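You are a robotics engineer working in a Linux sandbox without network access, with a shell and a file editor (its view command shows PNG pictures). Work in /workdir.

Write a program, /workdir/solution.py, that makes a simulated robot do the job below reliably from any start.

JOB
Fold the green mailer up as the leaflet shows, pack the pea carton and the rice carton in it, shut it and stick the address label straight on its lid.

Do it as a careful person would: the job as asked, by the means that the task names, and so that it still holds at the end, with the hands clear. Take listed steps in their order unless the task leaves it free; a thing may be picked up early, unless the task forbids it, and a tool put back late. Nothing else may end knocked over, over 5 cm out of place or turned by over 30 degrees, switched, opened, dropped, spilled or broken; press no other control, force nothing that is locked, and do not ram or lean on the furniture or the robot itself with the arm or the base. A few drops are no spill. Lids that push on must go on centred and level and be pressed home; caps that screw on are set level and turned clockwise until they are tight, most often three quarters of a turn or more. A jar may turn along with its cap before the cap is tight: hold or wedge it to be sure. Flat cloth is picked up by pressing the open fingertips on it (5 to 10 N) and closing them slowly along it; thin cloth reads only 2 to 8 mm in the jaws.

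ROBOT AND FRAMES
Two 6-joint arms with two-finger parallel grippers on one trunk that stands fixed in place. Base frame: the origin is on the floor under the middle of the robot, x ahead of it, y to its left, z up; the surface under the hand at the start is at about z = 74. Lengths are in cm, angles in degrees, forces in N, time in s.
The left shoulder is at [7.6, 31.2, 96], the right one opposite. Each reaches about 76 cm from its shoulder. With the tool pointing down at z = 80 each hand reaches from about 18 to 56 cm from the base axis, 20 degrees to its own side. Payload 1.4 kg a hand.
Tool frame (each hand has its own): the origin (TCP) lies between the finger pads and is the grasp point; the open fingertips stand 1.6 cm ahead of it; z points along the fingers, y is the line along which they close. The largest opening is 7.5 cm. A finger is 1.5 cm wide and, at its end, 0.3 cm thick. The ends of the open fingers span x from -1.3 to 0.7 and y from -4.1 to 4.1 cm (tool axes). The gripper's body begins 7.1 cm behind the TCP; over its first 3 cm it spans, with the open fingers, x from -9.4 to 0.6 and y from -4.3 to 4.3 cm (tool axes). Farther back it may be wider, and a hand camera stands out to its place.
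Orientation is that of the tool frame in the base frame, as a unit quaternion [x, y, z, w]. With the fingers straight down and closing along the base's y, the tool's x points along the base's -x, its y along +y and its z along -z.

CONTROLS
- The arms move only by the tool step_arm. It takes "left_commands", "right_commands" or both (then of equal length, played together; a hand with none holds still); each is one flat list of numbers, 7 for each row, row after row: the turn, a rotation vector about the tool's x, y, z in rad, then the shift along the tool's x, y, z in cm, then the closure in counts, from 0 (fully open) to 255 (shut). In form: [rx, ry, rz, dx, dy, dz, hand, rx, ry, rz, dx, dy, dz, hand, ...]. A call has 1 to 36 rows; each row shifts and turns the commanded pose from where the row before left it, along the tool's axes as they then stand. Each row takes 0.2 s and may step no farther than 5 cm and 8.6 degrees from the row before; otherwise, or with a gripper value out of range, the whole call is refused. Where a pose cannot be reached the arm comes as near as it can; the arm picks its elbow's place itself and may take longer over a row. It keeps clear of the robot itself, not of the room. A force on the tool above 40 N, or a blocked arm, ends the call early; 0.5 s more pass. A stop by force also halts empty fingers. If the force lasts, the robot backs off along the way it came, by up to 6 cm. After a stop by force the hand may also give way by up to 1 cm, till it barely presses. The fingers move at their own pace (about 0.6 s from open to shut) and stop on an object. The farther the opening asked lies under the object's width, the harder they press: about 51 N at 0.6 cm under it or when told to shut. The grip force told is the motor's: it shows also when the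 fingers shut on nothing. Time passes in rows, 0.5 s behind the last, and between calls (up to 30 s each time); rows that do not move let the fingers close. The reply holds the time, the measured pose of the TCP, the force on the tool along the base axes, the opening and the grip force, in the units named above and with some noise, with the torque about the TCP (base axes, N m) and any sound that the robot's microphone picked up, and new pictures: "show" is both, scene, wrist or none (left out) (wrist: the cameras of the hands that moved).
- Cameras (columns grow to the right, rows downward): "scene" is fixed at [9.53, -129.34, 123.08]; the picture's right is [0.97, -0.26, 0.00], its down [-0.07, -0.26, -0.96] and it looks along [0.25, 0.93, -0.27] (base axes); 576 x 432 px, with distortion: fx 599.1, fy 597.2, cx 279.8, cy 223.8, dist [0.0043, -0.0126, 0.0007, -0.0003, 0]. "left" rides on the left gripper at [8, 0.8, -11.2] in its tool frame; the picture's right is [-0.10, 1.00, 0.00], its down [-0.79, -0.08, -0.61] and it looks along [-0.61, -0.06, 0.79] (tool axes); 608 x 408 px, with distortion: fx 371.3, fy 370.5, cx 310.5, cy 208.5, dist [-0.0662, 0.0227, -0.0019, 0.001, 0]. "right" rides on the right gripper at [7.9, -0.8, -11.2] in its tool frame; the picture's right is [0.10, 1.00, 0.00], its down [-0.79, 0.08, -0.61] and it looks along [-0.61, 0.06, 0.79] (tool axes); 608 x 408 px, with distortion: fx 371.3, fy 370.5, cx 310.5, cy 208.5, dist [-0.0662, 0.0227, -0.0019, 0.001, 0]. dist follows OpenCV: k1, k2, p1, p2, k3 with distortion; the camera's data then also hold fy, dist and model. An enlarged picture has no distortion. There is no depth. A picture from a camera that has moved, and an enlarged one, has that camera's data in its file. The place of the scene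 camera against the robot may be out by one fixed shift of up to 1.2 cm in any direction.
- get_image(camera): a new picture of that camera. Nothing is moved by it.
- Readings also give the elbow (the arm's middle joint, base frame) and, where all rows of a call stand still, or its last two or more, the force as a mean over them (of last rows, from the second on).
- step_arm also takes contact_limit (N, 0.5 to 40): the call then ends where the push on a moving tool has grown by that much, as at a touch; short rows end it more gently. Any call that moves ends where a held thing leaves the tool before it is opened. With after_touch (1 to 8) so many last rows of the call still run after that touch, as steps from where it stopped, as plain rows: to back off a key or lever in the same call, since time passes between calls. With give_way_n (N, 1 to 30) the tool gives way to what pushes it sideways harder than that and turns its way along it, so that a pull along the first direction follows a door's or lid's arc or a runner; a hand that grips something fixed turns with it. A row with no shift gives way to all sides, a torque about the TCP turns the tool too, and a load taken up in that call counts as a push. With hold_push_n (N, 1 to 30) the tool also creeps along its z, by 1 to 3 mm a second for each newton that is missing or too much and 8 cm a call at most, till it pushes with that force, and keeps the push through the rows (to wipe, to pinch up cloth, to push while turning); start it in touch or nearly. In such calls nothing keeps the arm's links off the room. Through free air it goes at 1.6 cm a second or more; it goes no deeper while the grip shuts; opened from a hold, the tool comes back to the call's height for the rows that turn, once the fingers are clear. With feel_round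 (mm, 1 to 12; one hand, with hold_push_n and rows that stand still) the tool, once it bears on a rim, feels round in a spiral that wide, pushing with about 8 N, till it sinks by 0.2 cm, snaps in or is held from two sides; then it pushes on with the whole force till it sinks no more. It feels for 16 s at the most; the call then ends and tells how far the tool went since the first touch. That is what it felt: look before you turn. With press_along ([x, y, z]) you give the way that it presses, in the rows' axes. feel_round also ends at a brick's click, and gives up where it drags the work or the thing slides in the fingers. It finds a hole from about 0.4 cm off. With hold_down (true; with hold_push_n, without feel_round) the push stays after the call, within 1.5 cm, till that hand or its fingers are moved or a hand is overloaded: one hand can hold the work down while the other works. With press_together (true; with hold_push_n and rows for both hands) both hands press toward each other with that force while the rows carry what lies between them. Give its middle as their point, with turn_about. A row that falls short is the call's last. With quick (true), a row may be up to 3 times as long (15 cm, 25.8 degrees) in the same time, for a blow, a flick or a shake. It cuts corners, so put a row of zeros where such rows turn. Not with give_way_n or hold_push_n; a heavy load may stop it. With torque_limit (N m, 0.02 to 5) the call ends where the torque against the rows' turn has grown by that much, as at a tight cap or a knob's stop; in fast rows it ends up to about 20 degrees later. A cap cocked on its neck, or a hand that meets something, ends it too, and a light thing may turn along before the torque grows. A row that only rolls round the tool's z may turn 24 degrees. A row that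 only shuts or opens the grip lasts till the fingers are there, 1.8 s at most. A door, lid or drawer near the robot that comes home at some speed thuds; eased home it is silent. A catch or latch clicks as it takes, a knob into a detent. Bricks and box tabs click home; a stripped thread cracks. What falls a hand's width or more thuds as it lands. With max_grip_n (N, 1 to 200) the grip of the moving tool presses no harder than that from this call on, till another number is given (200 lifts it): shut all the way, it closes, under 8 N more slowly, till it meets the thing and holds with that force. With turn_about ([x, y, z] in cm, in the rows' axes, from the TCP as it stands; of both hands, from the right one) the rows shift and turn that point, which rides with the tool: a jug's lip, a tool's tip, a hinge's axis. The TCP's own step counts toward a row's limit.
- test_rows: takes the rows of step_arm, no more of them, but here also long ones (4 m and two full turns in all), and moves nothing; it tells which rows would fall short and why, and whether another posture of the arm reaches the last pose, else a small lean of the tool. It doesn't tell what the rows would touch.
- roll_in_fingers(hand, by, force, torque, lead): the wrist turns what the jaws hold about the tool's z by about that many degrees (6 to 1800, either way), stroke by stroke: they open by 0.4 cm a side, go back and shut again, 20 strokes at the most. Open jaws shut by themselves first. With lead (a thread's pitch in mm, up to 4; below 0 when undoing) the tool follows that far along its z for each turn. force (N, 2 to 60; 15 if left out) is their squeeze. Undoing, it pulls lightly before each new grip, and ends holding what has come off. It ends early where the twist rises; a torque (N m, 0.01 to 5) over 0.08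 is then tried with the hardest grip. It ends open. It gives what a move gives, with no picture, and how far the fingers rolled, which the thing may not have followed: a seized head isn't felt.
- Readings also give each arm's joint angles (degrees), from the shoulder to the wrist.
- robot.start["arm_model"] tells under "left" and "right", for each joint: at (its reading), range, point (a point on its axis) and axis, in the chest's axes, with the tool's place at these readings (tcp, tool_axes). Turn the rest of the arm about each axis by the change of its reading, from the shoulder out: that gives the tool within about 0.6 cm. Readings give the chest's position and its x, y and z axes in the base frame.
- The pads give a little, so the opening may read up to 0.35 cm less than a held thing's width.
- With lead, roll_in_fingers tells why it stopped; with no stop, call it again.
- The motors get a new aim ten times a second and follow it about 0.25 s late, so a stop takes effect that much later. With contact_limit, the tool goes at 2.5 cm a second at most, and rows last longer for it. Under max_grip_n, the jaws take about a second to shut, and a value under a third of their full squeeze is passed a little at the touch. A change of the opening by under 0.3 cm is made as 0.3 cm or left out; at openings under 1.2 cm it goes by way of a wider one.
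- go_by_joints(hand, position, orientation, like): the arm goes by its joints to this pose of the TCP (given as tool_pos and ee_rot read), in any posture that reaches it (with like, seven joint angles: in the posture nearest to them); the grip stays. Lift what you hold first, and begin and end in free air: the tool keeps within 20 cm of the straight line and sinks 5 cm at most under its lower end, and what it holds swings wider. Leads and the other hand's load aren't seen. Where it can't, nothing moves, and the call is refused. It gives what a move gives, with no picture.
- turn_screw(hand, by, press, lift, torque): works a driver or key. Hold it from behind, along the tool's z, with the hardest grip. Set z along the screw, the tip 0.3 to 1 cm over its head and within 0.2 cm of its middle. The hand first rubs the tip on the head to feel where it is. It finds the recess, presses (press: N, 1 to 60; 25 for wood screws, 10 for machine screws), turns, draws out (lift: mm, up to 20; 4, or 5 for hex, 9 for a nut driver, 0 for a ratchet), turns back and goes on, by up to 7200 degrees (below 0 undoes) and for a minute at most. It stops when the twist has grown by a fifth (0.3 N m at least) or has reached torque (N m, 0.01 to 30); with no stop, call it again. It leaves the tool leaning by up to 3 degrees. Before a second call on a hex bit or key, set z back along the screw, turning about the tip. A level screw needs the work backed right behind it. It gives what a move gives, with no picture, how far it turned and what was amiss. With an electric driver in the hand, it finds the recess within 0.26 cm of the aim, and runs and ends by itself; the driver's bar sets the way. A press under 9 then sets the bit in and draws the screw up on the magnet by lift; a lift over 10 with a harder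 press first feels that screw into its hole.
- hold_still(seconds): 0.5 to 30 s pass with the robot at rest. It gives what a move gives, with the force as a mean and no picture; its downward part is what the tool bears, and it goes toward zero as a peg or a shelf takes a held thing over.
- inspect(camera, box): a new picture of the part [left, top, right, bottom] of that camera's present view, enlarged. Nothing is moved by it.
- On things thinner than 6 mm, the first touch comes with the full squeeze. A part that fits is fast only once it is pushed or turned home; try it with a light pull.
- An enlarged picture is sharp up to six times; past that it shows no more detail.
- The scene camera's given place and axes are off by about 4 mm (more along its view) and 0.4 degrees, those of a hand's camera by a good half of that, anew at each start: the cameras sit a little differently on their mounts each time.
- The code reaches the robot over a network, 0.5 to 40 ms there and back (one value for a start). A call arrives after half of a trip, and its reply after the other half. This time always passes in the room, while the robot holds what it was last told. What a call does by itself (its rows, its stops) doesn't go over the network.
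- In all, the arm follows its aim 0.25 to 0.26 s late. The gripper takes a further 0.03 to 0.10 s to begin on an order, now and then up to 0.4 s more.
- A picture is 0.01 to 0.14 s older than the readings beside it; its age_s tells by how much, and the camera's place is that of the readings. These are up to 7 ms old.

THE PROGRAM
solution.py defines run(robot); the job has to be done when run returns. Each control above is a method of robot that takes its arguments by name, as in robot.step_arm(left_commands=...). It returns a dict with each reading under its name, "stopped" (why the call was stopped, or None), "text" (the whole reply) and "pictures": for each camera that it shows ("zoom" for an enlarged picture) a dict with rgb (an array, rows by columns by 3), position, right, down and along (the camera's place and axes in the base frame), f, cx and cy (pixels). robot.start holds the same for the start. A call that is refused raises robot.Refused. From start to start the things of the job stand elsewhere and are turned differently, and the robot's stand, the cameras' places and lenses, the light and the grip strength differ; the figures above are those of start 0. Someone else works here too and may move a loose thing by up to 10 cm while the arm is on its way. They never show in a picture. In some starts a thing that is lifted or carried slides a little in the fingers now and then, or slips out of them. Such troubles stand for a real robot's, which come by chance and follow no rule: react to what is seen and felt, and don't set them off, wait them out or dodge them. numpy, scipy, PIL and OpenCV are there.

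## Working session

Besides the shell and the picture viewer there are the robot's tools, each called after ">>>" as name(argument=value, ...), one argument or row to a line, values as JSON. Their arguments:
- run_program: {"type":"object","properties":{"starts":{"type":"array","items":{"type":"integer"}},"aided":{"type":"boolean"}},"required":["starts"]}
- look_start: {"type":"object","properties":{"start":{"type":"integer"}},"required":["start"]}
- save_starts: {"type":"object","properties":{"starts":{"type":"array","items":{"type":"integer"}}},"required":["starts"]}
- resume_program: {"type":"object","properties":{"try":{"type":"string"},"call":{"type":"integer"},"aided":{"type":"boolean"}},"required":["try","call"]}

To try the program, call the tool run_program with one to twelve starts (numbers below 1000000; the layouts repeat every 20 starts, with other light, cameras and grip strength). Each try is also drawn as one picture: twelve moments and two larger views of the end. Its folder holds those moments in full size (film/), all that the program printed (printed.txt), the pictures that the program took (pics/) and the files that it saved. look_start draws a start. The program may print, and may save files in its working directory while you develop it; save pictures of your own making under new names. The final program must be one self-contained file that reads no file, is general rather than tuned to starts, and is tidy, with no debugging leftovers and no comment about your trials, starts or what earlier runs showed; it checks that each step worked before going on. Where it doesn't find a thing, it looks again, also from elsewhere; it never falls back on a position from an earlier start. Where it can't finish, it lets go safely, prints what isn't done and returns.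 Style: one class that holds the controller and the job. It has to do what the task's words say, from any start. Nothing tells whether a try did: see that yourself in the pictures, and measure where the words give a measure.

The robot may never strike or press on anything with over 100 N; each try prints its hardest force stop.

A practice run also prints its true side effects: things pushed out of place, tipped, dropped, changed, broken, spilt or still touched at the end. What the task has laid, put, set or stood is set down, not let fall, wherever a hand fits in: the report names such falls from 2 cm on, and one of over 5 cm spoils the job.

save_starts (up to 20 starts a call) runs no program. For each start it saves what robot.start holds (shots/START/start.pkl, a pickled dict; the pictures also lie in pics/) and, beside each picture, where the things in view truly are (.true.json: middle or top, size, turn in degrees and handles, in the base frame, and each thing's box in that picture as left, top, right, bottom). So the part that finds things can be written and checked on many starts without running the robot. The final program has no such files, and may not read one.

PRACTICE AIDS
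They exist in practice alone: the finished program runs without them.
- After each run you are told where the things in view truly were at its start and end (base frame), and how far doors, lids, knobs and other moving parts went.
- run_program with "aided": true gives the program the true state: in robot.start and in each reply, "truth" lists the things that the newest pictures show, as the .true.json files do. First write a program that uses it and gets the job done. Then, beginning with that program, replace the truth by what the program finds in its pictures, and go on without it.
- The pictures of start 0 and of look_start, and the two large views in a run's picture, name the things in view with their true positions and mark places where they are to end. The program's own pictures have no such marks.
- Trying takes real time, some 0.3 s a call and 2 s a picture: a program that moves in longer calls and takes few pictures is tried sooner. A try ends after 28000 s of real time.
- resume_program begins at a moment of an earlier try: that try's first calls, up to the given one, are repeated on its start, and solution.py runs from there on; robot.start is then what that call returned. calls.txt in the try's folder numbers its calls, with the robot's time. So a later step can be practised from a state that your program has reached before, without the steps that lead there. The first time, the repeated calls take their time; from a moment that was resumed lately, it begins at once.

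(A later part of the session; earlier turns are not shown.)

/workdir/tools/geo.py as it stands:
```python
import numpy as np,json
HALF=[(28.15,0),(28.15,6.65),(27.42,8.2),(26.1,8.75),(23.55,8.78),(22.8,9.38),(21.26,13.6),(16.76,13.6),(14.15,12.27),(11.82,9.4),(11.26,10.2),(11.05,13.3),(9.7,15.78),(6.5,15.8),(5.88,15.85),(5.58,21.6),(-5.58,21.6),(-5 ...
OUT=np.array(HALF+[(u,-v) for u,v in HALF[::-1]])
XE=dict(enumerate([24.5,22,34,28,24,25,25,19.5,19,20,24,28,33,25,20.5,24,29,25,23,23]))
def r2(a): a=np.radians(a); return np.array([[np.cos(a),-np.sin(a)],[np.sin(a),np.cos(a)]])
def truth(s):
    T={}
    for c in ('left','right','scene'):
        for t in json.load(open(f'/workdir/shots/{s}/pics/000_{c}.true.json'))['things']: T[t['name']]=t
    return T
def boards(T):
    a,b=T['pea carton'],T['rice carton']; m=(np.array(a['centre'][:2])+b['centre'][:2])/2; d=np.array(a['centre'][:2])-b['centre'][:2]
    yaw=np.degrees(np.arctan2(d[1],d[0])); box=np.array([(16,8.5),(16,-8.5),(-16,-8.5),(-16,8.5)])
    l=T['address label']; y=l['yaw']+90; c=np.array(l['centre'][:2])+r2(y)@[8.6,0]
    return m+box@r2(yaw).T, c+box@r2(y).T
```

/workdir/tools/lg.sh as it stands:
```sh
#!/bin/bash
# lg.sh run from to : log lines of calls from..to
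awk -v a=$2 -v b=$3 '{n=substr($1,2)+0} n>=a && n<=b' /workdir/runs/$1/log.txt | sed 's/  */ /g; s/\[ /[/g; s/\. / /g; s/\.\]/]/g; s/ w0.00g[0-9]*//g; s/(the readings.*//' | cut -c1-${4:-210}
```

>>> run_program(
  starts=[102,104,108,109,106,114],
  aided=true,
)

```text
start 102: the program ran to its end; ended at 54 s after 46 calls; force stops 0; side effects: parcel label is still touched; picture: runs/081_start102/film.png
truly, at the start (base frame, cm): green mailer middle [48.4, -8.8, 74.1], turned -129.0 degrees; pea carton middle [51.5, 21.0, 76.3], turned -82.0 degrees; green mailer inside top [48.7, -9.1, 74.3], turned -129.0 degrees; rice carton middle [62.4, 22.0, 76.3], turned -89.0 degrees; address label middle [46.7, -54.3, 82.4], turned -76.0 degrees; green mailer right front ear middle [33.6, -13.2, 74.1], turned to -0.0 degrees (shut 90.0, open 0.0); green mailer right wall top middle [38.2, -21.2, 74.1], turned to 0.0 degrees (shut 90.0, open 0.0); green mailer right inner wall middle [36.4, -23.5, 74.1], turned to 0.0 degrees (shut 90.0, open 0.0); green mailer right outer wall middle [40.1, -18.9, 74.1], turned to 0.0 degrees (shut 90.0, open 0.0); green mailer front wall middle [41.6, -3.3, 74.1], turned to 0.0 degrees (shut 90.0, open 0.0); green mailer right back ear middle [47.0, -24.2, 74.1], turned to 0.0 degrees (shut 90.0, open 0.0); green mailer back wall middle [55.2, -14.4, 74.1], turned to -0.0 degrees (shut 90.0, open 0.0); green mailer right lid wing middle [55.0, -28.6, 74.1], turned to 0.0 degrees (shut 90.0, open 0.0); green mailer left front ear middle [49.7, 6.5, 74.1], turned to -0.0 degrees (shut 90.0, open 0.0); green mailer left outer wall middle [56.6, 1.2, 74.1], turned to 0.0 degrees (shut 90.0, open 0.0); green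 mailer lid middle [61.9, -19.9, 74.1], turned to 0.0 degrees (shut 90.0, open 0.0)
truly, at the end (base frame, cm): green mailer middle [48.4, -8.8, 74.1], turned -129.0 degrees; pea carton middle [51.5, 21.0, 76.3], turned -82.0 degrees; green mailer inside top [48.7, -9.1, 74.3], turned -129.0 degrees; rice carton middle [62.4, 22.0, 76.3], turned -89.0 degrees; address label middle [40.2, -3.4, 85.9], turned -78.0 degrees; green mailer front wall middle [41.6, -3.3, 74.1], turned to 0.0 degrees (shut 90.0, open 0.0); green mailer right front ear middle [33.6, -13.2, 74.1], turned to -0.0 degrees (shut 90.0, open 0.0); green mailer right outer wall middle [40.1, -18.9, 74.1], turned to 0.0 degrees (shut 90.0, open 0.0); green mailer right wall top middle [38.2, -21.2, 74.1], turned to 0.0 degrees (shut 90.0, open 0.0); green mailer right inner wall middle [36.4, -23.5, 74.1], turned to 0.0 degrees (shut 90.0, open 0.0); green mailer back wall middle [55.2, -14.4, 74.1], turned to -0.0 degrees (shut 90.0, open 0.0); green mailer left front ear middle [49.7, 6.5, 74.1], turned to -0.0 degrees (shut 90.0, open 0.0); green mailer right back ear middle [47.0, -24.2, 74.1], turned to 0.0 degrees (shut 90.0, open 0.0); green mailer left outer wall middle [56.6, 1.2, 74.1], turned to 0.0 degrees (shut 90.0, open 0.0); green mailer left wall top middle [58.5, 3.6, 74.1], turned to 0.0 degrees (shut 90.0, open 0.0); parcel goods board middle [57.0, 21.5, 75.9], turned -85.0 degrees
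truly, parts that move: green mailer right front ear turns from 90 (shut) to 0 (open) degrees: -0 at the start, -0 to -0 on the way, -0 at the end; green mailer right wall top turns from 90 (shut) to 0 (open) degrees: 0 at the start, 0 to 0 on the way, 0 at the end; green mailer right inner wall turns from 90 (shut) to 0 (open) degrees: 0 at the start, 0 to 0 on the way, 0 at the end; green mailer right outer wall turns from 90 (shut) to 0 (open) degrees: 0 at the start, 0 to 0 on the way, 0 at the end; green mailer front wall turns from 90 (shut) to 0 (open) degrees: 0 at the start, 0 to 0 on the way, 0 at the end; green mailer right back ear turns from 90 (shut) to 0 (open) degrees: 0 at the start, 0 to 0 on the way, 0 at the end; green mailer back wall turns from 90 (shut) to 0 (open) degrees: -0 at the start, -0 to -0 on the way, -0 at the end; green mailer right lid wing turns from 90 (shut) to 0 (open) degrees: 0 at the start, 0 to 0 on the way, 0 at the end
peel -2.2 True 42
None

start 104: the program ran to its end; ended at 61 s after 46 calls; force stops 0; side effects: parcel label is still touched; picture: runs/081_start104/film.png
truly, at the start (base frame, cm): green mailer middle [38.8, -15.7, 74.1], turned -68.0 degrees; pea carton middle [46.8, 37.7, 76.3], turned 165.0 degrees; green mailer inside top [39.2, -15.6, 74.3], turned -68.0 degrees; rice carton middle [43.4, 27.3, 76.3], turned 158.0 degrees; address label middle [36.8, -47.6, 82.4], turned -98.0 degrees; green mailer front wall middle [30.7, -19.0, 74.1], turned to 0.0 degrees (shut 90.0, open 0.0); green mailer right front ear middle [35.6, -30.7, 74.1], turned to -0.0 degrees (shut 90.0, open 0.0); green mailer right outer wall middle [43.7, -27.8, 74.1], turned to 0.0 degrees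 (shut 90.0, open 0.0); green mailer left front ear middle [26.0, -7.2, 74.1], turned to -0.0 degrees (shut 90.0, open 0.0); green mailer left inner wall middle [31.7, 1.8, 74.1], turned to 0.0 degrees (shut 90.0, open 0.0); green mailer right wall top middle [44.8, -30.5, 74.1], turned to 0.0 degrees (shut 90.0, open 0.0); green mailer back wall middle [47.0, -12.4, 74.1], turned to -0.0 degrees (shut 90.0, open 0.0); green mailer left outer wall middle [34.0, -3.7, 74.1], turned to 0.0 degrees (shut 90.0, open 0.0); green mailer left wall top middle [32.8, -0.9, 74.1], turned to 0.0 degrees (shut 90.0, open 0.0); green mailer right inner wall middle [45.9, -33.2, 74.1], turned to 0.0 degrees (shut 90.0, open 0.0); green mailer right back ear middle [51.6, -24.2, 74.1], turned to 0.0 degrees (shut 90.0, open 0.0)
truly, at the end (base frame, cm): green mailer middle [38.8, -15.7, 74.1], turned -68.0 degrees; pea carton middle [46.8, 37.7, 76.3], turned 165.0 degrees; green mailer inside top [39.2, -15.6, 74.3], turned -68.0 degrees; rice carton middle [43.4, 27.3, 76.3], turned 158.0 degrees; address label middle [40.8, -4.6, 84.7], turned -86.0 degrees; green mailer left outer wall middle [34.0, -3.7, 74.1], turned to 0.0 degrees (shut 90.0, open 0.0); green mailer left back ear middle [42.1, -0.7, 74.1], turned to 0.0 degrees (shut 90.0, open 0.0); green mailer left wall top middle [32.8, -0.9, 74.1], turned to 0.0 degrees (shut 90.0, open 0.0); green mailer back wall middle [47.0, -12.4, 74.1], turned to -0.0 degrees (shut 90.0, open 0.0); green mailer left inner wall middle [31.7, 1.8, 74.1], turned to 0.0 degrees (shut 90.0, open 0.0); green mailer left front ear middle [26.0, -7.2, 74.1], turned to -0.0 degrees (shut 90.0, open 0.0); green mailer front wall middle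 [30.7, -19.0, 74.1], turned to 0.0 degrees (shut 90.0, open 0.0); green mailer left lid wing middle [51.0, 1.2, 74.1], turned to 0.0 degrees (shut 90.0, open 0.0); green mailer lid middle [55.0, -9.2, 74.1], turned to -0.0 degrees (shut 90.0, open 0.0); parcel goods board middle [45.1, 32.5, 75.9], turned 162.0 degrees; green mailer right outer wall middle [43.7, -27.8, 74.1], turned to 0.0 degrees (shut 90.0, open 0.0)
truly, parts that move: green mailer front wall turns from 90 (shut) to 0 (open) degrees: 0 at the start, 0 to 0 on the way, 0 at the end; green mailer right front ear turns from 90 (shut) to 0 (open) degrees: -0 at the start, -0 to -0 on the way, -0 at the end; green mailer right outer wall turns from 90 (shut) to 0 (open) degrees: 0 at the start, 0 to 0 on the way, 0 at the end; green mailer left front ear turns from 90 (shut) to 0 (open) degrees: -0 at the start, -0 to -0 on the way, -0 at the end; green mailer left inner wall turns from 90 (shut) to 0 (open) degrees: 0 at the start, 0 to 0 on the way, 0 at the end; green mailer right wall top turns from 90 (shut) to 0 (open) degrees: 0 at the start, 0 to 0 on the way, 0 at the end; green mailer back wall turns from 90 (shut) to 0 (open) degrees: -0 at the start, -0 to -0 on the way, -0 at the end; green mailer left outer wall turns from 90 (shut) to 0 (open) degrees: 0 at the start, 0 to 0 on the way, 0 at the end
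peel -2.2 True 42
None

start 108: the program ran to its end; ended at 61 s after 53 calls; force stops 0; side effects: none; picture: runs/081_start108/film.png
truly, at the start (base frame, cm): green mailer middle [37.6, 8.3, 74.1], turned -75.0 degrees; pea carton middle [43.3, 40.2, 76.3], turned 82.0 degrees; green mailer inside top [38.0, 8.4, 74.3], turned -75.0 degrees; rice carton middle [32.5, 42.3, 76.3], turned 75.0 degrees; address label middle [29.2, -31.1, 82.4], turned -91.0 degrees; label feeder middle [32.9, -31.2, 78.6], turned -91.0 degrees; parcel label board middle [37.8, -31.3, 75.9], turned -91.0 degrees; green mailer left wall top middle [33.5, 23.8, 74.1], turned to 0.0 degrees (shut 90.0, open 0.0); green mailer left inner wall middle [32.8, 26.6, 74.1], turned to 0.0 degrees (shut 90.0, open 0.0); green mailer left outer wall middle [34.3, 20.9, 74.1], turned to 0.0 degrees (shut 90.0, open 0.0); green mailer left front ear middle [26.0, 18.4, 74.1], turned to -0.0 degrees (shut 90.0, open 0.0); green mailer left back ear middle [42.8, 22.8, 74.1], turned to 0.0 degrees (shut 90.0, open 0.0); parcel goods board middle [37.9, 41.3, 75.9], turned 79.0 degrees; green mailer front wall middle [29.1, 6.1, 74.1], turned to 0.0 degrees (shut 90.0, open 0.0); green mailer back wall middle [46.1, 10.6, 74.1], turned to -0.0 degrees (shut 90.0, open 0.0); green mailer left lid wing middle [51.8, 23.6, 74.1], turned to 0.0 degrees (shut 90.0, open 0.0)
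truly, at the end (base frame, cm): green mailer middle [37.6, 8.3, 74.1], turned -75.0 degrees; pea carton middle [43.3, 40.2, 76.3], turned 82.0 degrees; green mailer inside top [38.0, 8.4, 74.3], turned -75.0 degrees; rice carton middle [32.5, 42.3, 76.3], turned 75.0 degrees; address label middle [29.2, -31.1, 82.4], turned -91.0 degrees; green mailer right wall top middle [41.7, -7.1, 74.1], turned to 0.0 degrees (shut 90.0, open 0.0); green mailer right outer wall middle [40.9, -4.2, 74.1], turned to 0.0 degrees (shut 90.0, open 0.0); green mailer right inner wall middle [42.4, -10.0, 74.1], turned to 0.0 degrees (shut 90.0, open 0.0); green mailer right front ear middle [32.4, -6.2, 74.1], turned to -0.0 degrees (shut 90.0, open 0.0); green mailer right back ear middle [49.2, -1.8, 74.1], turned to 0.0 degrees (shut 90.0, open 0.0); parcel goods board middle [37.9, 41.3, 75.9], turned 79.0 degrees; green mailer front wall middle [29.1, 6.1, 74.1], turned to 0.0 degrees (shut 90.0, open 0.0); green mailer left inner wall middle [32.8, 26.6, 74.1], turned to 0.0 degrees (shut 90.0, open 0.0); green mailer back wall middle [46.1, 10.6, 74.1], turned to -0.0 degrees (shut 90.0, open 0.0); green mailer left wall top middle [33.5, 23.8, 74.1], turned to 0.0 degrees (shut 90.0, open 0.0); label feeder middle [32.9, -31.2, 78.6], turned -91.0 degrees
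truly, parts that move: green mailer left wall top turns from 90 (shut) to 0 (open) degrees: 0 at the start, 0 to 0 on the way, 0 at the end; green mailer left inner wall turns from 90 (shut) to 0 (open) degrees: 0 at the start, 0 to 0 on the way, 0 at the end; green mailer left outer wall turns from 90 (shut) to 0 (open) degrees: 0 at the start, 0 to 0 on the way, 0 at the end; green mailer left front ear turns from 90 (shut) to 0 (open) degrees: -0 at the start, -0 to -0 on the way, -0 at the end; green mailer left back ear turns from 90 (shut) to 0 (open) degrees: 0 at the start, 0 to 0 on the way, 0 at the end; green mailer front wall turns from 90 (shut) to 0 (open) degrees: 0 at the start, 0 to 0 on the way, 0 at the end; green mailer back wall turns from 90 (shut) to 0 (open) degrees: -0 at the start, -0 to -0 on the way, -0 at the end; green mailer left lid wing turns from 90 (shut) to 0 (open) degrees: 0 at the start, 0 to 0 on the way, 0 at the end
peel -2.2 True 49
None

start 109: the program ran to its end; ended at 56 s after 48 calls; force stops 0; side effects: parcel label is still touched; picture: runs/081_start109/film.png
truly, at the start (base frame, cm): green mailer middle [36.7, -9.1, 74.1], turned -88.0 degrees; pea carton middle [38.0, 37.3, 76.3], turned 162.0 degrees; green mailer inside top [37.1, -9.1, 74.3], turned -88.0 degrees; rice carton middle [34.1, 27.0, 76.3], turned 155.0 degrees; address label middle [34.0, -52.8, 82.4], turned -65.0 degrees; green mailer left inner wall middle [36.0, 9.8, 74.1], turned to 0.0 degrees (shut 90.0, open 0.0); green mailer left wall top middle [36.1, 6.9, 74.1], turned to 0.0 degrees (shut 90.0, open 0.0); green mailer left front ear middle [27.6, 3.3, 74.1], turned to -0.0 degrees (shut 90.0, open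 0.0); green mailer left outer wall middle [36.2, 3.9, 74.1], turned to 0.0 degrees (shut 90.0, open 0.0); green mailer left back ear middle [44.9, 3.9, 74.1], turned to 0.0 degrees (shut 90.0, open 0.0); parcel goods board middle [36.1, 32.2, 75.9], turned 159.0 degrees; green mailer front wall middle [27.9, -9.4, 74.1], turned to 0.0 degrees (shut 90.0, open 0.0); green mailer right front ear middle [28.4, -22.1, 74.1], turned to -0.0 degrees (shut 90.0, open 0.0); green mailer right outer wall middle [37.1, -22.1, 74.1], turned to 0.0 degrees (shut 90.0, open 0.0); green mailer right wall top middle [37.2, -25.1, 74.1], turned to 0.0 degrees (shut 90.0, open 0.0); green mailer right inner wall middle [37.3, -28.0, 74.1], turned to 0.0 degrees (shut 90.0, open 0.0)
truly, at the end (base frame, cm): green mailer middle [36.7, -9.1, 74.1], turned -88.0 degrees; pea carton middle [38.0, 37.3, 76.3], turned 162.0 degrees; green mailer inside top [37.1, -9.1, 74.3], turned -88.0 degrees; rice carton middle [34.1, 27.0, 76.3], turned 155.0 degrees; address label middle [41.3, -5.5, 84.5], turned -86.0 degrees; green mailer back wall middle [45.5, -8.8, 74.1], turned to -0.0 degrees (shut 90.0, open 0.0); green mailer front wall middle [27.9, -9.4, 74.1], turned to 0.0 degrees (shut 90.0, open 0.0); green mailer left outer wall middle [36.2, 3.9, 74.1], turned to 0.0 degrees (shut 90.0, open 0.0); green mailer left back ear middle [44.9, 3.9, 74.1], turned to 0.0 degrees (shut 90.0, open 0.0); green mailer right outer wall middle [37.1, -22.1, 74.1], turned to 0.0 degrees (shut 90.0, open 0.0); green mailer left wall top middle [36.1, 6.9, 74.1], turned to 0.0 degrees (shut 90.0, open 0.0); green mailer lid middle [54.1, -8.5, 74.1], turned to -0.0 degrees (shut 90.0, open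 0.0); green mailer right back ear middle [45.7, -21.5, 74.1], turned to 0.0 degrees (shut 90.0, open 0.0); green mailer left front ear middle [27.6, 3.3, 74.1], turned to -0.0 degrees (shut 90.0, open 0.0); green mailer right wall top middle [37.2, -25.1, 74.1], turned to 0.0 degrees (shut 90.0, open 0.0); green mailer right front ear middle [28.4, -22.1, 74.1], turned to -0.0 degrees (shut 90.0, open 0.0)
truly, parts that move: green mailer left inner wall turns from 90 (shut) to 0 (open) degrees: 0 at the start, 0 to 0 on the way, 0 at the end; green mailer left wall top turns from 90 (shut) to 0 (open) degrees: 0 at the start, 0 to 0 on the way, 0 at the end; green mailer left front ear turns from 90 (shut) to 0 (open) degrees: -0 at the start, -0 to -0 on the way, -0 at the end; green mailer left outer wall turns from 90 (shut) to 0 (open) degrees: 0 at the start, 0 to 0 on the way, 0 at the end; green mailer left back ear turns from 90 (shut) to 0 (open) degrees: 0 at the start, 0 to 0 on the way, 0 at the end; green mailer front wall turns from 90 (shut) to 0 (open) degrees: 0 at the start, 0 to 0 on the way, 0 at the end; green mailer right front ear turns from 90 (shut) to 0 (open) degrees: -0 at the start, -0 to -0 on the way, -0 at the end; green mailer right outer wall turns from 90 (shut) to 0 (open) degrees: 0 at the start, 0 to 0 on the way, 0 at the end
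peel -2.2 True 44
None

start 106: the program ran to its end; ended at 54 s after 46 calls; force stops 0; side effects: parcel label is still touched; picture: runs/081_start106/film.png
truly, at the start (base frame, cm): green mailer middle [38.0, 4.1, 74.1], turned -94.0 degrees; pea carton middle [44.1, 50.2, 76.3], turned -154.0 degrees; green mailer inside top [38.4, 4.1, 74.3], turned -94.0 degrees; rice carton middle [48.4, 40.1, 76.3], turned -161.0 degrees; address label middle [34.8, -32.7, 82.4], turned -98.0 degrees; label feeder middle [38.5, -33.3, 78.6], turned -98.0 degrees; green mailer left front ear middle [30.3, 17.4, 74.1], turned to -0.0 degrees (shut 90.0, open 0.0); green mailer left inner wall middle [39.4, 23.0, 74.1], turned to 0.0 degrees (shut 90.0, open 0.0); green mailer left wall top middle [39.2, 20.0, 74.1], turned to 0.0 degrees (shut 90.0, open 0.0); green mailer left outer wall middle [39.0, 17.1, 74.1], turned to 0.0 degrees (shut 90.0, open 0.0); parcel label board middle [43.3, -34.0, 75.9], turned -98.0 degrees; green mailer left back ear middle [47.6, 16.1, 74.1], turned to 0.0 degrees (shut 90.0, open 0.0); green mailer front wall middle [29.2, 4.8, 74.1], turned to 0.0 degrees (shut 90.0, open 0.0); parcel goods board middle [46.3, 45.1, 75.9], turned -157.0 degrees; green mailer back wall middle [46.8, 3.4, 74.1], turned to -0.0 degrees (shut 90.0, open 0.0); green mailer left lid wing middle [56.4, 13.8, 74.1], turned to 0.0 degrees (shut 90.0, open 0.0)
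truly, at the end (base frame, cm): green mailer middle [38.0, 4.1, 74.1], turned -94.0 degrees; pea carton middle [44.1, 50.2, 76.3], turned -154.0 degrees; green mailer inside top [38.4, 4.1, 74.3], turned -94.0 degrees; rice carton middle [48.4, 40.1, 76.3], turned -161.0 degrees; address label middle [41.2, -5.6, 84.6], turned -88.0 degrees; green mailer right outer wall middle [37.0, -8.9, 74.1], turned to 0.0 degrees (shut 90.0, open 0.0); green mailer right wall top middle [36.8, -11.8, 74.1], turned to 0.0 degrees (shut 90.0, open 0.0); green mailer right back ear middle [45.7, -9.2, 74.1], turned to 0.0 degrees (shut 90.0, open 0.0); green mailer right inner wall middle [36.5, -14.8, 74.1], turned to 0.0 degrees (shut 90.0, open 0.0); green mailer right front ear middle [28.4, -7.9, 74.1], turned to -0.0 degrees (shut 90.0, open 0.0); green mailer back wall middle [46.8, 3.4, 74.1], turned to -0.0 degrees (shut 90.0, open 0.0); green mailer front wall middle [29.2, 4.8, 74.1], turned to 0.0 degrees (shut 90.0, open 0.0); green mailer right lid wing middle [54.7, -8.4, 74.1], turned to 0.0 degrees (shut 90.0, open 0.0); parcel goods board middle [46.3, 45.1, 75.9], turned -157.0 degrees; green mailer lid middle [55.4, 2.8, 74.1], turned to -0.0 degrees (shut 90.0, open 0.0); label feeder middle [38.4, -33.4, 78.6], turned -98.0 degrees
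truly, parts that move: green mailer left front ear turns from 90 (shut) to 0 (open) degrees: -0 at the start, -0 to -0 on the way, -0 at the end; green mailer left inner wall turns from 90 (shut) to 0 (open) degrees: 0 at the start, 0 to 0 on the way, 0 at the end; green mailer left wall top turns from 90 (shut) to 0 (open) degrees: 0 at the start, 0 to 0 on the way, 0 at the end; green mailer left outer wall turns from 90 (shut) to 0 (open) degrees: 0 at the start, 0 to 0 on the way, 0 at the end; green mailer left back ear turns from 90 (shut) to 0 (open) degrees: 0 at the start, 0 to 0 on the way, 0 at the end; green mailer front wall turns from 90 (shut) to 0 (open) degrees: 0 at the start, 0 to 0 on the way, 0 at the end; green mailer back wall turns from 90 (shut) to 0 (open) degrees: -0 at the start, -0 to -0 on the way, -0 at the end; green mailer left lid wing turns from 90 (shut) to 0 (open) degrees: 0 at the start, 0 to 0 on the way, 0 at the end
peel -2.2 True 42
None

start 114: the program ran to its end; ended at 52 s after 46 calls; force stops 0; side effects: parcel label is still touched; picture: runs/081_start114/film.png
truly, at the start (base frame, cm): green mailer middle [36.1, 15.1, 74.1], turned -122.0 degrees; pea carton middle [40.0, 56.7, 76.3], turned 157.0 degrees; green mailer inside top [36.4, 14.9, 74.3], turned -122.0 degrees; rice carton middle [35.1, 46.8, 76.3], turned 150.0 degrees; address label middle [31.7, -35.3, 82.4], turned -71.0 degrees; label feeder middle [35.2, -34.1, 78.6], turned -71.0 degrees; parcel label board middle [39.8, -32.5, 75.9], turned -71.0 degrees; green mailer left front ear middle [35.4, 30.5, 74.1], turned to -0.0 degrees (shut 90.0, open 0.0); green mailer front wall middle [28.6, 19.8, 74.1], turned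 to 0.0 degrees (shut 90.0, open 0.0); green mailer left outer wall middle [42.9, 26.2, 74.1], turned to 0.0 degrees (shut 90.0, open 0.0); green mailer left wall top middle [44.5, 28.7, 74.1], turned to 0.0 degrees (shut 90.0, open 0.0); green mailer left inner wall middle [46.1, 31.2, 74.1], turned to 0.0 degrees (shut 90.0, open 0.0); green mailer right front ear middle [22.0, 9.0, 74.1], turned to -0.0 degrees (shut 90.0, open 0.0); parcel goods board middle [37.5, 51.7, 75.9], turned 154.0 degrees; green mailer left back ear middle [50.1, 21.3, 74.1], turned to 0.0 degrees (shut 90.0, open 0.0); green mailer right outer wall middle [29.2, 4.1, 74.1], turned to 0.0 degrees (shut 90.0, open 0.0)
truly, at the end (base frame, cm): green mailer middle [36.1, 15.1, 74.1], turned -122.0 degrees; pea carton middle [40.0, 56.7, 76.3], turned 157.0 degrees; green mailer inside top [36.4, 14.9, 74.3], turned -122.0 degrees; rice carton middle [35.1, 46.8, 76.3], turned 150.0 degrees; address label middle [41.8, -5.5, 87.4], turned -91.0 degrees; green mailer right lid wing middle [45.1, -3.7, 74.1], turned to 0.0 degrees (shut 90.0, open 0.0); green mailer right back ear middle [36.7, -0.2, 74.1], turned to 0.0 degrees (shut 90.0, open 0.0); green mailer right inner wall middle [26.0, -0.9, 74.1], turned to 0.0 degrees (shut 90.0, open 0.0); green mailer right wall top middle [27.6, 1.6, 74.1], turned to 0.0 degrees (shut 90.0, open 0.0); green mailer right outer wall middle [29.2, 4.1, 74.1], turned to 0.0 degrees (shut 90.0, open 0.0); green mailer lid middle [50.9, 5.9, 74.1], turned to -0.0 degrees (shut 90.0, open 0.0); green mailer back wall middle [43.5, 10.5, 74.1], turned to -0.0 degrees (shut 90.0, open 0.0); parcel goods board middle [37.5, 51.7, 75.9], turned 154.0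 degrees; green mailer tuck flap middle [57.9, 1.5, 74.1], turned to -0.0 degrees (shut 90.0, open 0.0); green mailer left inner wall middle [46.1, 31.2, 74.1], turned to 0.0 degrees (shut 90.0, open 0.0); green mailer left front ear middle [35.4, 30.5, 74.1], turned to -0.0 degrees (shut 90.0, open 0.0)
truly, parts that move: green mailer left front ear turns from 90 (shut) to 0 (open) degrees: -0 at the start, -0 to -0 on the way, -0 at the end; green mailer front wall turns from 90 (shut) to 0 (open) degrees: 0 at the start, 0 to 0 on the way, 0 at the end; green mailer left outer wall turns from 90 (shut) to 0 (open) degrees: 0 at the start, 0 to 0 on the way, 0 at the end; green mailer left wall top turns from 90 (shut) to 0 (open) degrees: 0 at the start, 0 to 0 on the way, 0 at the end; green mailer left inner wall turns from 90 (shut) to 0 (open) degrees: 0 at the start, 0 to 0 on the way, 0 at the end; green mailer right front ear turns from 90 (shut) to 0 (open) degrees: -0 at the start, -0 to -0 on the way, -0 at the end; green mailer left back ear turns from 90 (shut) to 0 (open) degrees: 0 at the start, 0 to 0 on the way, 0 at the end; green mailer right outer wall turns from 90 (shut) to 0 (open) degrees: 0 at the start, 0 to 0 on the way, 0 at the end
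peel -2.2 True 42
{'x': np.float64(40.438479153256026), 'y': np.float64(-4.9173723128243), 'z': np.float64(12.657169382227204), 'yaw': np.float64(-3.62948231162318), 'pitch': np.float64(-22.884933768180627), 'roll': np.float64(-2.2174039048314027), 'bend': np.float64(-1.3752873442054716)}
```

```bash
cd /workdir; for s in 102 104 108 109 106 114; do echo == $s; tools/lg.sh 081_start$s 37 99 150 | grep -v "look_down" | tail -n 9; done
```

```text
== 102
[37] peel_label R[-4.9 -3.2 1.4] d[0.6 -1 -0.6] F[0 -2 0] w7.49g0 a9
[38] THING label err [0.32 -0.34 0.09] 0.9 true [46.7, -54.3, 82.4] -76.0 0 {}
[39] peel_label R[0.1 -4.5 0.1] d[0.6 -2.3 -1 ] F[-9 20 0] w0.74g10 a12
[40] peel_label R[0.1 -4.7 0.1] d[-0 -0.2 -0.1] F[-6 14 1] w0.62g41 a12
[41] peel_label R[0.2 -4.7 2.5] d[0.1 -0.1 0.6] F[-2 4 0] a14
[42] peel_label R[-0.5 -5.8 7.3] d[0.4 -1.1 -0.7] F[3 -5 -1] a18
[43] run R[-1 -4 13.5] d[0.4 -0 -0.1] F[-2 -3 1] a1
[46] THING label err [0.19 1.37 1.47] -14.4 true [40.2, -3.4, 85.9] -78.0 60 {'pitch': np.float64(39.8), 'roll': np.float64(0.3), 'bend': np.float64(4
[46] doubt {'x': np.float64(0.53), 'y': np.float64(0.28), 'z': np.float64(0.43), 'yaw': np.float64(3.16), 'pitch': np.float64(2.91), 'roll': np.float6
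== 104
[37] peel_label R[-5.6 -2.2 1.7] d[-0.1 -0 -0.3] F[-1 -2 1] w3.94g0 a1
[38] THING label err [-0.23 -0.47 0.11] 0.3 true [36.8, -47.6, 82.4] -98.0 0 {}
[39] peel_label R[-0.8 -2.3 0.6] d[0.1 -0.1 -0.3] F[-1 0 2] w0.51g0 a1
[40] peel_label R[-0.7 -2.2 0.7] d[0.1 0 0.1] F[0 2 2] w0.12g1 a1
[41] peel_label R[-0.7 -2.3 2.5] d[-0.1 -0 0 ] F[1 0 -2] w0.04g51 a0
[42] peel_label R[-1.6 -2.2 8.9] d[0.1 0 0.2] F[0 2 -3] w0.04g51 a0
[43] run R[-1.5 -3.9 13.5] d[-0.1 0.1 -0.1] F[-4 -3 2] w0.04g51 a0
[46] THING label err [-0.13 -0.21 0.36] -0.1 true [40.8, -4.6, 84.7] -86.0 61 {'pitch': np.float64(63.9), 'roll': np.float64(-3.0), 'bend': np.float64
[46] doubt {'x': np.float64(0.23), 'y': np.float64(0.69), 'z': np.float64(0.34), 'yaw': np.float64(4.06), 'pitch': np.float64(1.48), 'roll': np.float6
== 108
[44] THING label err [-0.48 0.01 0.07] 0.2 true [29.2, -31.1, 82.4] -91.0 0 {}
[46] move R[-1.2 -2.5 4.9] d[-0.3 -0.3 4 ] F[-1 -2 1] w0.61g0 a1
[46] peel_label R[-1.2 -2.5 4.9] d[-0.3 -0.3 4 ] F[-1 -2 1] w0.61g0 a1
[47] peel_label R[-1.4 -2.9 9.2] d[-0.2 -0.4 4.3] F[1 3 -1] a1
[48] peel_label R[-1.6 -3.3 15.7] d[-0.2 -0.3 4.7] F[0 0 -2] a1
[49] peel_label R[-2.7 -3.1 21.8] d[-0.2 -0.1 4.6] F[1 2 -3] a1
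[50] run R[-1.7 -4.1 17.8] d[-0.3 -0.1 4.2] F[-3 -3 0] a1
[53] THING label err [11.07 27.03 -1.28] 1.0 true [29.2, -31.1, 82.4] -91.0 0 {'pitch': np.float64(60.0), 'roll': np.float64(0.0), 'bend': np.float64(
[53] doubt {'x': np.float64(0.8), 'y': np.float64(0.8), 'z': np.float64(0.6), 'yaw': np.float64(8.0), 'pitch': np.float64(12.0), 'roll': np.float64(6.
== 109
[39] peel_label R[-0.4 -2.3 0.5] d[0.1 -0.1 -0.6] F[0 5 1] w0.50g0 a5
[40] peel_label R[-0.3 -2.4 0.5] d[0 -0 0.1] F[1 3 1] w0.01g59 a5
[41] peel_label R[-0.5 -2.3 1.6] d[-0.2 0.1 -0.7] F[0 -2 0] w0.01g59 a6
[42] peel_label R[-0.5 -2.4 0.9] d[-0.2 0 0.3] F[-1 3 2] w0.01g59 a5
[43] peel_label R[-0.2 -2.3 1.7] d[0.1 0.1 -0.6] F[1 -4 -1] w0.01g59 a6
[44] peel_label R[-1.4 -2.5 7.7] d[-0 -0.1 -0.8] F[1 -9 0] w0.01g59 a13
[45] run R[-1.1 -4 13.5] d[0.3 0 -0.1] F[-4 -2 1] w0.01g58 a0
[48] THING label err [-0.09 0.68 0.82] -1.7 true [41.3, -5.5, 84.5] -86.0 54 {'pitch': np.float64(55.7), 'roll': np.float64(-2.3), 'bend': np.float64(
[48] doubt {'x': np.float64(0.24), 'y': np.float64(0.77), 'z': np.float64(0.39), 'yaw': np.float64(4.96), 'pitch': np.float64(1.28), 'roll': np.float6
== 106
[37] peel_label R[-5.5 -2.3 1.8] d[-0 -0.1 -0.2] F[-1 0 1] w3.91g0 a0
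[38] THING label err [-0.32 -0.08 0.01] -0.1 true [34.8, -32.7, 82.4] -98.0 0 {}
[39] peel_label R[-1 -2.2 0.6] d[-0.2 0 -0.3] F[-1 1 2] w0.61g0 a1
[40] peel_label R[-0.8 -2.1 0.9] d[0.2 0 0.3] F[2 0 1] a2
[41] peel_label R[-0.6 -2.2 3 ] d[0.2 -0.1 0.3] F[0 0 -2] a1
[42] peel_label R[-1.8 -2.2 9.1] d[0.1 -0.1 0.3] F[0 2 -3] a0
[43] run R[-1.4 -4 13.7] d[0 0 0.1] F[-2 -2 1] a0
[46] THING label err [-0.16 0.76 0.71] 1.0 true [41.2, -5.6, 84.6] -88.0 55 {'pitch': np.float64(55.3), 'roll': np.float64(-2.2), 'bend': np.float64(-
[46] doubt {'x': np.float64(0.47), 'y': np.float64(0.8), 'z': np.float64(0.52), 'yaw': np.float64(5.83), 'pitch': np.float64(1.32), 'roll': np.float64
== 114
[37] peel_label R[-5.5 -2.1 2.2] d[-0 0.1 0.2] F[-1 -1 2] w4.02g0 a0
[38] THING label err [-0.48 0.57 -0.04] 0.3 true [31.7, -35.3, 82.4] -71.0 0 {}
[39] peel_label R[-0.8 -2.3 0.6] d[0 -0.1 -0.3] F[0 2 1] w0.62g0 a0
[40] peel_label R[-0.7 -2.3 0.7] d[0.1 -0 0.1] F[1 0 0] w0.04g52 a1
[41] peel_label R[-0.5 -2.6 2.7] d[0.2 -0.4 0.2] F[0 0 -2] w0.04g53 a1
[42] peel_label R[-1.7 -2.3 8.7] d[0 -0.1 0.1] F[1 -1 -4] w0.04g52 a0
[43] run R[-1.4 -4 13.7] d[-0 -0 0.1] F[-4 -2 1] w0.04g52 a0
[46] THING label err [0.06 0.49 -0.14] -2.6 true [41.8, -5.5, 87.4] -91.0 19 {'pitch': np.float64(-22.9), 'roll': np.float64(-2.2), 'bend': np.float64
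[46] doubt {'x': np.float64(0.26), 'y': np.float64(0.27), 'z': np.float64(0.25), 'yaw': np.float64(2.34), 'pitch': np.float64(3.23), 'roll': np.float6
```

```bash
cd /workdir; grep -n "^\[4[2-6]\]" runs/081_start108/log.txt | cut -c1-420; sed -n 43,48p runs/081_start108/calls.txt | cut -c1-400; sed -n 1,200p tools/dry2.py | head -70
```

```text
28:[42] THING label err [-0.26  0.09  0.06] 0.1 true [29.2, -31.1, 82.4] -91.0 0 {}
29:[43]   peel_label R[-5.9 -2.1  7.9] d[0. 0. 0.] F[0 0 2] w3.99g0 a0 right hand out of reach, approached as far as the arm can: row 14 (row 14: the arm would meet the robot's body
30:[44] THING label err [-0.48  0.01  0.07] 0.2 true [29.2, -31.1, 82.4] -91.0 0 {}
31:[46]   move R[-1.2 -2.5  4.9] d[-0.3 -0.3  4. ] F[-1 -2  1] w0.61g0 a1
32:[46]   peel_label R[-1.2 -2.5  4.9] d[-0.3 -0.3  4. ] F[-1 -2  1] w0.61g0 a1
43 44.7 s step_arm
44 44.7 s get_image
45 45.7 s step_arm
46 49.5 s step_arm
47 52.2 s step_arm
48 56.2 s step_arm
"""dry2.py layout [first last]: offline run of src/ with a kinematic robot and crude pictures"""
import sys,pickle,glob,types,os,time; sys.path.insert(0,'/workdir/tools')
import numpy as np, cv2
from body import *
from geo import truth,XE
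from scipy.spatial import cKDTree
from blank import clouds
m=types.ModuleType('sol'); exec(''.join(open(f).read() for f in sorted(glob.glob('/workdir/src/[a-e]_*.py')))+open('/workdir/tools/devtail.py').read(),m.__dict__)
OLD={'front':'fw','back':'bw','lid':'lid','flap':'tf',**{f'{s} {a}':s[0]+b for s in ('left','right') for a,b in (('front ear','fe'),('back ear','be'),('wall','ow'),('top','wt'),('inner','iw'),('wing','lw'))}}
class Dry:
    class Refused(Exception): pass
    def __init__(s,k):
        s.start=pickle.load(open(f'/workdir/shots/{k}/start.pkl','rb')); s.start.pop('truth',0); T=truth(k); s.xe=XE[k]; s.worst={}; s.t=0
        f=lambda t,d:dict(x=t['centre'][0],y=t['centre'][1],z=t['centre'][2]-74,yaw=t['yaw']+d)
        s.box=dict(f(T['green mailer'],90),z=0.15); s.th={'pea':f(T['pea carton'],0),'rice':f(T['rice carton'],0),'label':f(T['address label'],90)}; l=s.th['label']; l['x']-=1.55*m.cosd(l['yaw']); l['y']-=1.55*m.sind(l['yaw'])
        s.A={h:Arm(s.start,h) for h in ('left','right')}; s.q={h:a.q0 for h,a in s.A.items()}; s.w={h:7.5 for h in s.A}; s.held=None
        s.c={h:(np.array(s.start[h+'_tool_pos']),Rot.from_quat(s.start[h+'_ee_rot']).as_matrix()) for h in s.A}; s.c0=dict(s.c); s.real=dict(s.c); s.rq=dict(s.q)
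        s.fing={h:cv2.morphologyEx((s.start['pictures'][h]['rgb'].astype(int)@[1,0,-1]<22).astype('u1')&(s.start['pictures'][h]['rgb'].astype(int)@[-1,1,0]<9)&(s.start['pictures'][h]['rgb'].max(-1)<115)&(np.arange(408)[:,None]>150),cv2.MORPH_OPEN,np.ones((5,5),'u1'))>0 for h in s.A}
    def reply(s):
        r=dict(s.start,text='heard: click',stopped=None,clock=s.t)
        for h in s.A:
            c=s.real[h]; r[h+'_tool_pos']=c[0]; r[h+'_ee_rot']=Rot.from_matrix(c[1]).as_quat(); r[h+'_grasp_force']=0; r[h+'_width']=5.4 if s.held and s.held[0]!='label' and h=='left' else max(s.w[h],0.26); r[h+'_joint angles']=np.insert(np.degrees(s.rq[h]),2,0)
        return r
    def render(s,p,h=None):
        j=s.job; K=np.array([[p['f'],0,p['cx']],[0,p['f'],p['cy']],[0,0,1]]); H,W=p['rgb'].shape[:2]; v=dict(lens=K,place=np.array(p['position']),pivot=np.array(p['position']),axes=np.array([p['right'],p['down'],p['along']]).T,light=np.zeros((H,W)))
        im=np.zeros((H,W,3),'u1')+np.array([150,140,125],'u1'); im[j.silhouette(v,[(np.eye(3),np.array([x,y,74]),m.face(m.rectangle(0,10,0,10))) for x in s.xe+np.arange(0,70,10) for y in range(-70,70,10) if ([x,y,74]-v['place'])@v['axes'][:,2]>12])>0]=(160,128,95)
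        b=s.box if j.stepname=='survey' or j.stepname=='place_blank' and j.mailer['x']!=j.work_place()[0] and not getattr(s,'dragged',0) else j.mailer
        if b is j.mailer: s.dragged=1; s.box.update(getattr(s,'pos',None) or {k:b[k] for k in ('x','y','yaw')}); s.pos={k:s.box[k] for k in ('x','y','yaw')}
        im[j.silhouette(v,j.faces('mailer',dict(b,**getattr(s,'pos',{}))))>0]=(79,117,89)
        for k,c in (('pea',(205,195,170)),('rice',(200,165,60)),('label',(230,230,230))): im[j.silhouette(v,j.faces(k,s.th[k]))>0]=c
        if h and s.w[h]>7: im[s.fing[h]]=60
        return dict({k:x for k,x in p.items() if k not in('dist','fy')},rgb=im)
    def get_image(s,camera):
        p=dict(s.start['pictures'][camera])
        if camera!='scene':
            (p0,R0),(p1,R1)=s.c0[camera],s.real[camera]; Q=R1@R0.T; p.update(position=p1+Q@(p['position']-p0),**{k:Q@p[k] for k in ('right','down','along')})
        return dict(pictures={camera:s.render(p,camera if camera!='scene' else None)})
    def inspect(s,camera,box):
        p=dict(s.start['pictures']['scene']); k=576/(box[2]-box[0]); p.update(f=p['f']*k,cx=(p['cx']-box[0])*k,cy=(p['cy']-box[1])*k); return dict(pictures={'zoom':s.render(p)})
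    def hold_still(s,seconds): s.t+=seconds; return s.reply()
    def go_by_joints(s,hand,position,orientation,like): s.c[hand]=(np.array(position),Rot.from_quat(orientation).as_matrix()); s.t+=1; return s.reply()
    def note(s,key,v,lim,txt):
        if v<lim and v<s.worst.get(key,(1e9,))[0]: s.worst[key]=(v,txt)
    def step_arm(s,left_commands=None,right_commands=None,**k):
        rows={h:np.reshape(v,(-1,7)) for h,v in (('left',left_commands),('right',right_commands)) if v}; n=len(next(iter(rows.values()))); s.t+=0.2*n+0.5; j=s.job
        for i in range(n):
            for h,v in rows.items():
                assert np.linalg.norm(v[i,3:6])<=5 and np.linalg.norm(v[i,:3])<=0.15 and 0<=v[i,6]<=255
                p,R=s.c[h]; s.c[h]=(p+R@v[i,3:6],R@Rot.from_rotvec(v[i,:3]).as_matrix()); s.w[h]=7.5*(1-v[i,6]/255); q=s.q[h]
                s.q[h],e,mm=s.A[h].ik(*s.c[h],q); s.note(h+' ik',-e,-0.15,f'r{i}'); s.note(h+' joint',mm.min(),1.2,f'j{mm.argmin()+1} r{i}'); d=np.degrees(abs(s.q[h]-q)); s.note(h+' speed',-d.max(),-17,f'j{d.argmax()+1} r{i}')
            if i%2 and i<n-1: continue
            S={h:spheres(s.A[h],s.q[h],s.w[h],h) for h in s.A}
            g=gap(*[{k:v for k,v in S[h].items() if k in('wrist','m5','m4','fore')} for h in S]); s.note('arms',g[0],3,g[1]+f' r{i}')
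            for h in rows: g=boxgap(S[h],np.array([5,0,82.5]),np.eye(3),np.array([12,45,2.5]),('upper','fore')); s.note(h+' platform',g[0],1.2,g[1]+f' r{i}')
        for h in rows: s.rq[h]=j.joints[h]-j.zeros(h); s.real[h]=j.forward(h,s.rq[h])[:2]
        if s.held and s.w[s.held[1]]>0.5: s.held=None
        for k,t in s.th.items():
            h='right' if k=='label' else 'left'; p,R=s.real[h]; o=np.array([t['x'],t['y'],74+t['z']]); Q=m.rz(t['yaw'])@m.ry(t.get('pitch',0))@m.rx(t.get('roll',0))
            if s.held and s.held[0]==k:
                o=p+R@s.held[2]; t['yaw'],t['pitch'],t['roll']=Rot.from_matrix(R@s.held[3]).as_euler('ZYX',degrees=True); t.update(x=o[0],y=o[1],z=o[2]-74)
            elif not s.held and h in rows and s.w[h]<0.1 and np.linalg.norm(p-o)<3.5 and j.stepname in('pack '+k[0],'stick_label'*(k=='label')): s.held=(k,h,R.T@(o-p),R.T@Q)
        return s.reply()
class Job(m.Dev):
    k=0
    def command(s,hand,goal):
        r=super().command(hand,goal); d=s.robot.r; d.gw[hand]=goal['width']; s.k+=1; p,R=s.forward(hand,s.joints[hand])[:2]
        d.note(hand+' short',-np.linalg.norm(p+s.shift(hand)-goal['place']),-0.5,'cm'); d.note(hand+' turn',-np.degrees(np.linalg.norm(m.rotvec(R@goal['axes'].T))),-3,'deg')
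        if s.k%3==0:
            S={h:spheres(d.A[h],s.joints[h],d.gw[h],h) for h in d.A}; g=gap(*S.values()); d.note('touch',g[0],1.5,g[1])
            ang={OLD[k]:v for k,v in s.mailer.items() if k in OLD}; key=str({k:round(v) for k,v in ang.items()})
```

```bash
cd /workdir; grep -l "out of reach" runs/0[67]*/log.txt runs/08*/log.txt 2>/dev/null | head -20; grep -h -A2 "out of reach" runs/069*/log.txt runs/07*/log.txt | sed 's/  */ /g; s/\[ /[/g; s/\. / /g' | cut -c1-330 | head -40
```

```text
runs/069_start113/log.txt
runs/081_start108/log.txt
[37] park.both L[-6.8 -12.2 17.3] d[0 0 0.] F[0 4 0] w7.49 a0 R[1.9 -17.3 19.3] d[0 0 0.] F[3 0 -1] w7.49 a0 left hand out of reach, approached as far as the arm can: row 24 (row 24: the arm would meet the other arm; sh right hand out of reach, approached as far as the arm can: row 24 (row 24: the arm would meet the other arm; s
[42] LOOK True err 9.22 7.06 -109.1 || true | 43.7 -0.7 3
[44] move L[67 -5.1 12.9] d[0 0 0.] F[-9 -2 2] w3.31 a0 R[34.6 7 16.3] d[0 0 0.] F[1 -1 0] w3.24 a0 right hand out of reach, approached as far as the arm can: row 3 (row 3: the arm would meet the other arm; sho
[44] drag L[67 -5.1 12.9] d[0 0 0.] F[-9 -2 2] w3.31 a0 R[34.6 7 16.3] d[0 0 0.] F[1 -1 0] w3.24 a0 right hand out of reach, approached as far as the arm can: row 3 (row 3: the arm would meet the other arm; sho
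[46] move L[66.6 -5.9 6.8] d[0 0 0.] F[-7 -1 1] w2.30 a0 R[34.9 7.1 14.2] d[0 0 0.] F[-2 -3 0] w2.35 a0 right hand out of reach, approached as far as the arm can: row 3 (row 3: the arm would meet the other arm; sho
[46] drag L[66.6 -5.9 6.8] d[0 0 0.] F[-7 -1 1] w2.30 a0 R[34.9 7.1 14.2] d[0 0 0.] F[-2 -3 0] w2.35 a0 right hand out of reach, approached as far as the arm can: row 3 (row 3: the arm would meet the other arm; sho
[47] drag L[60.3 -13.6 9.9] d[0 0 0.] F[-7 0 4] w0.00 a0 R[29.4 0.6 0.5] d[0 0 0.] F[0 0 1] w0.00 a0 stopped in row 33 (left hand): the arm was blocked (hand on something outside); the commanded pose is now the 
[47] RAISED stopped in row 33 (left hand): the arm was blocked (hand on something outside); the commanded pose is now the measured one
--
[50] park.both L[-11.7 -6 19 ] d[0 0 0.] F[3 6 2] w2.59 a0 R[8.7 -20.4 17.5] d[0 0 0.] F[7 -3 -2] w2.59 a0 left hand out of reach, approached as far as the arm can: row 3 (row 3: joint 6 at its end (1 is at the should
[53] park.both L[-5.7 -15.3 18.7] d[0 0 0.] F[-2 -8 3] w6.77 a0 R[-0.9 -19.1 18.5] d[0 0 0.] F[8 -3 -2] w6.70 a0 left hand out of reach, approached as far as the arm can: row 14 (row 14: the arm would meet the other arm; sh right hand out of reach, approached as far as the arm can: row 14 (row 14: the arm would meet the other ar
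[58] LOOK True err 6.90 4.61 -111.9 || true | 43.6 -0.7 3
[58] FAILED place_blank | 43.6 -0.7 3
--
[59] park.both L[-8.5 -16.5 16.5] d[0 0 0.] F[-1 1 -2] w6.77 a0 R[-3.2 -17.9 19 ] d[0 0 0.] F[-3 1 1] w6.98 a0 left hand out of reach, approached as far as the arm can: row 3 (row 3: the arm would meet the other arm; shor
[63] LOOK True err 6.58 4.17 -111.3 || true | 43.6 -0.7 3
[65] move L[67.3 -5.2 11.4] d[0 0 0.] F[4 2 -1] w3.79 a0 R[34.2 10.2 17.5] d[0 0 0.] F[0 -2 -1] w3.79 a0 right hand out of reach, approached as far as the arm can: row 2 (row 2: the arm would meet the other arm; sho
[65] drag L[67.3 -5.2 11.4] d[0 0 0.] F[4 2 -1] w3.79 a0 R[34.2 10.2 17.5] d[0 0 0.] F[0 -2 -1] w3.79 a0 right hand out of reach, approached as far as the arm can: row 2 (row 2: the arm would meet the other arm; sho
[67] move L[65.9 -5.1 5.7] d[0 0 0.] F[7 1 -2] w2.69 a0 R[34.6 10.1 14.6] d[0 0 0.] F[5 6 3] w2.59 a0 right hand out of reach, approached as far as the arm can: row 3 (row 3: the arm would meet the other arm; sho
[67] drag L[65.9 -5.1 5.7] d[0 0 0.] F[7 1 -2] w2.69 a0 R[34.6 10.1 14.6] d[0 0 0.] F[5 6 3] w2.59 a0 right hand out of reach, approached as far as the arm can: row 3 (row 3: the arm would meet the other arm; sho
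[68] drag L[63.7 -7.5 0.9] d[0 0 0.] F[1 1 1] w1.78 a0 R[34.1 9.2 11.1] d[0 0 0.] F[2 3 2] w1.99 a0 right hand out of reach, approached as far as the arm can: row 7 (row 7: the arm would meet the other arm; sho
[69] drag L[60.6 -14.4 10.1] d[0 0 0.] F[-4 0 2] w0.60 a0 R[29.9 4.8 1.5] d[0 0 0.] F[2 3 -1] w0.38 a0 stopped in row 24 (left hand): the force on the tool passed its limit at 40 N (the readings are from after the
[69] RAISED stopped in row 24 (left hand): the force on the tool passed its limit at 40 N (the readings are from after the stop); the commanded pose is now the measured one
--
[72] park.both L[-13.9 -7.4 18.2] d[0 0 0.] F[1 5 1] w3.58 a0 R[2.6 -19.4 17.9] d[0 0 0.] F[-1 0 0] w3.36 a0 left hand out of reach, approached as far as the arm can: row 4 (row 4: joint 4, 6 at its end (1 is at the sho
[75] park.both L[-6.3 -15.2 18.1] d[0 0 0.] F[0 2 -2] w6.58 a0 R[-2 -19 18.9] d[0 0 0.] F[-8 2 3] w6.60 a0 left hand out of reach, approached as far as the arm can: row 11 (row 11: the arm would meet the other arm; sh
[79] LOOK True err 6.42 3.95 -111.0 || true | 43.6 -0.7 3
[79] FAILED place_blank | 43.6 -0.7 3
--
[80] park.both L[-6.3 -15.3 17.8] d[0 0 0.] F[-1 -5 1] w6.86 a0 R[-2.5 -18.8 19.4] d[0 0 0.] F[6 -2 -2] w6.89 a0 left hand out of reach, approached as far as the arm can: row 5 (row 5: the arm would meet the other arm; shor
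[84] LOOK True err 5.52 6.04 -115.9 || true | 43.6 -0.7 3
[86] move L[64.5 -5.1 14.3] d[0 0 0.] F[2 2 -2] w4.03 a0 R[33 11.4 17.9] d[0 0 0.] F[4 4 0] w4.32 a0 stopped in row 4 (left hand): the arm was blocked (forearm on the other arm); the commanded pose is now the me
--
[89] park.both L[-6.4 -14.3 17.8] d[0 0 0.] F[-1 -4 0] w6.22 a0 R[0.2 -18.1 22.1] d[0 0 0.] F[5 -2 -2] w6.43 a0 right hand out of reach, approached as far as the arm can: row 4 (row 4: the arm would meet the other arm; sho
[91] park.both L[-6.2 -14.8 19.1] d[0 0 0.] F[1 -1 1] w6.50 a0 R[-0.3 -18 22.1] d[0 0 0.] F[-2 0 1] w6.72 a0 stopped in row 3 (left hand): the arm was blocked (arm near the other arm); the commanded pose is now the meas
[92] retreat L[-7.4 -12.7 22.4] d[0.2 0.1 -1.5] F[1 2 -1] w7.49 a1 R[0.5 -18.6 27.2] d[0 -0 -0.3] F[-3 2 2] w7.49 a5
[93] park.both L[-7.2 -13.2 21.9] d[0 0 0.] F[-1 -5 1] w7.49 a0 R[-0.1 -18.6 25.7] d[0 0 0.] F[10 -1 -6] w7.49 a0 left hand out of reach, approached as far as the arm can: row 2 (row 2: the arm would meet the other arm; shor
[93] END 104.0
```

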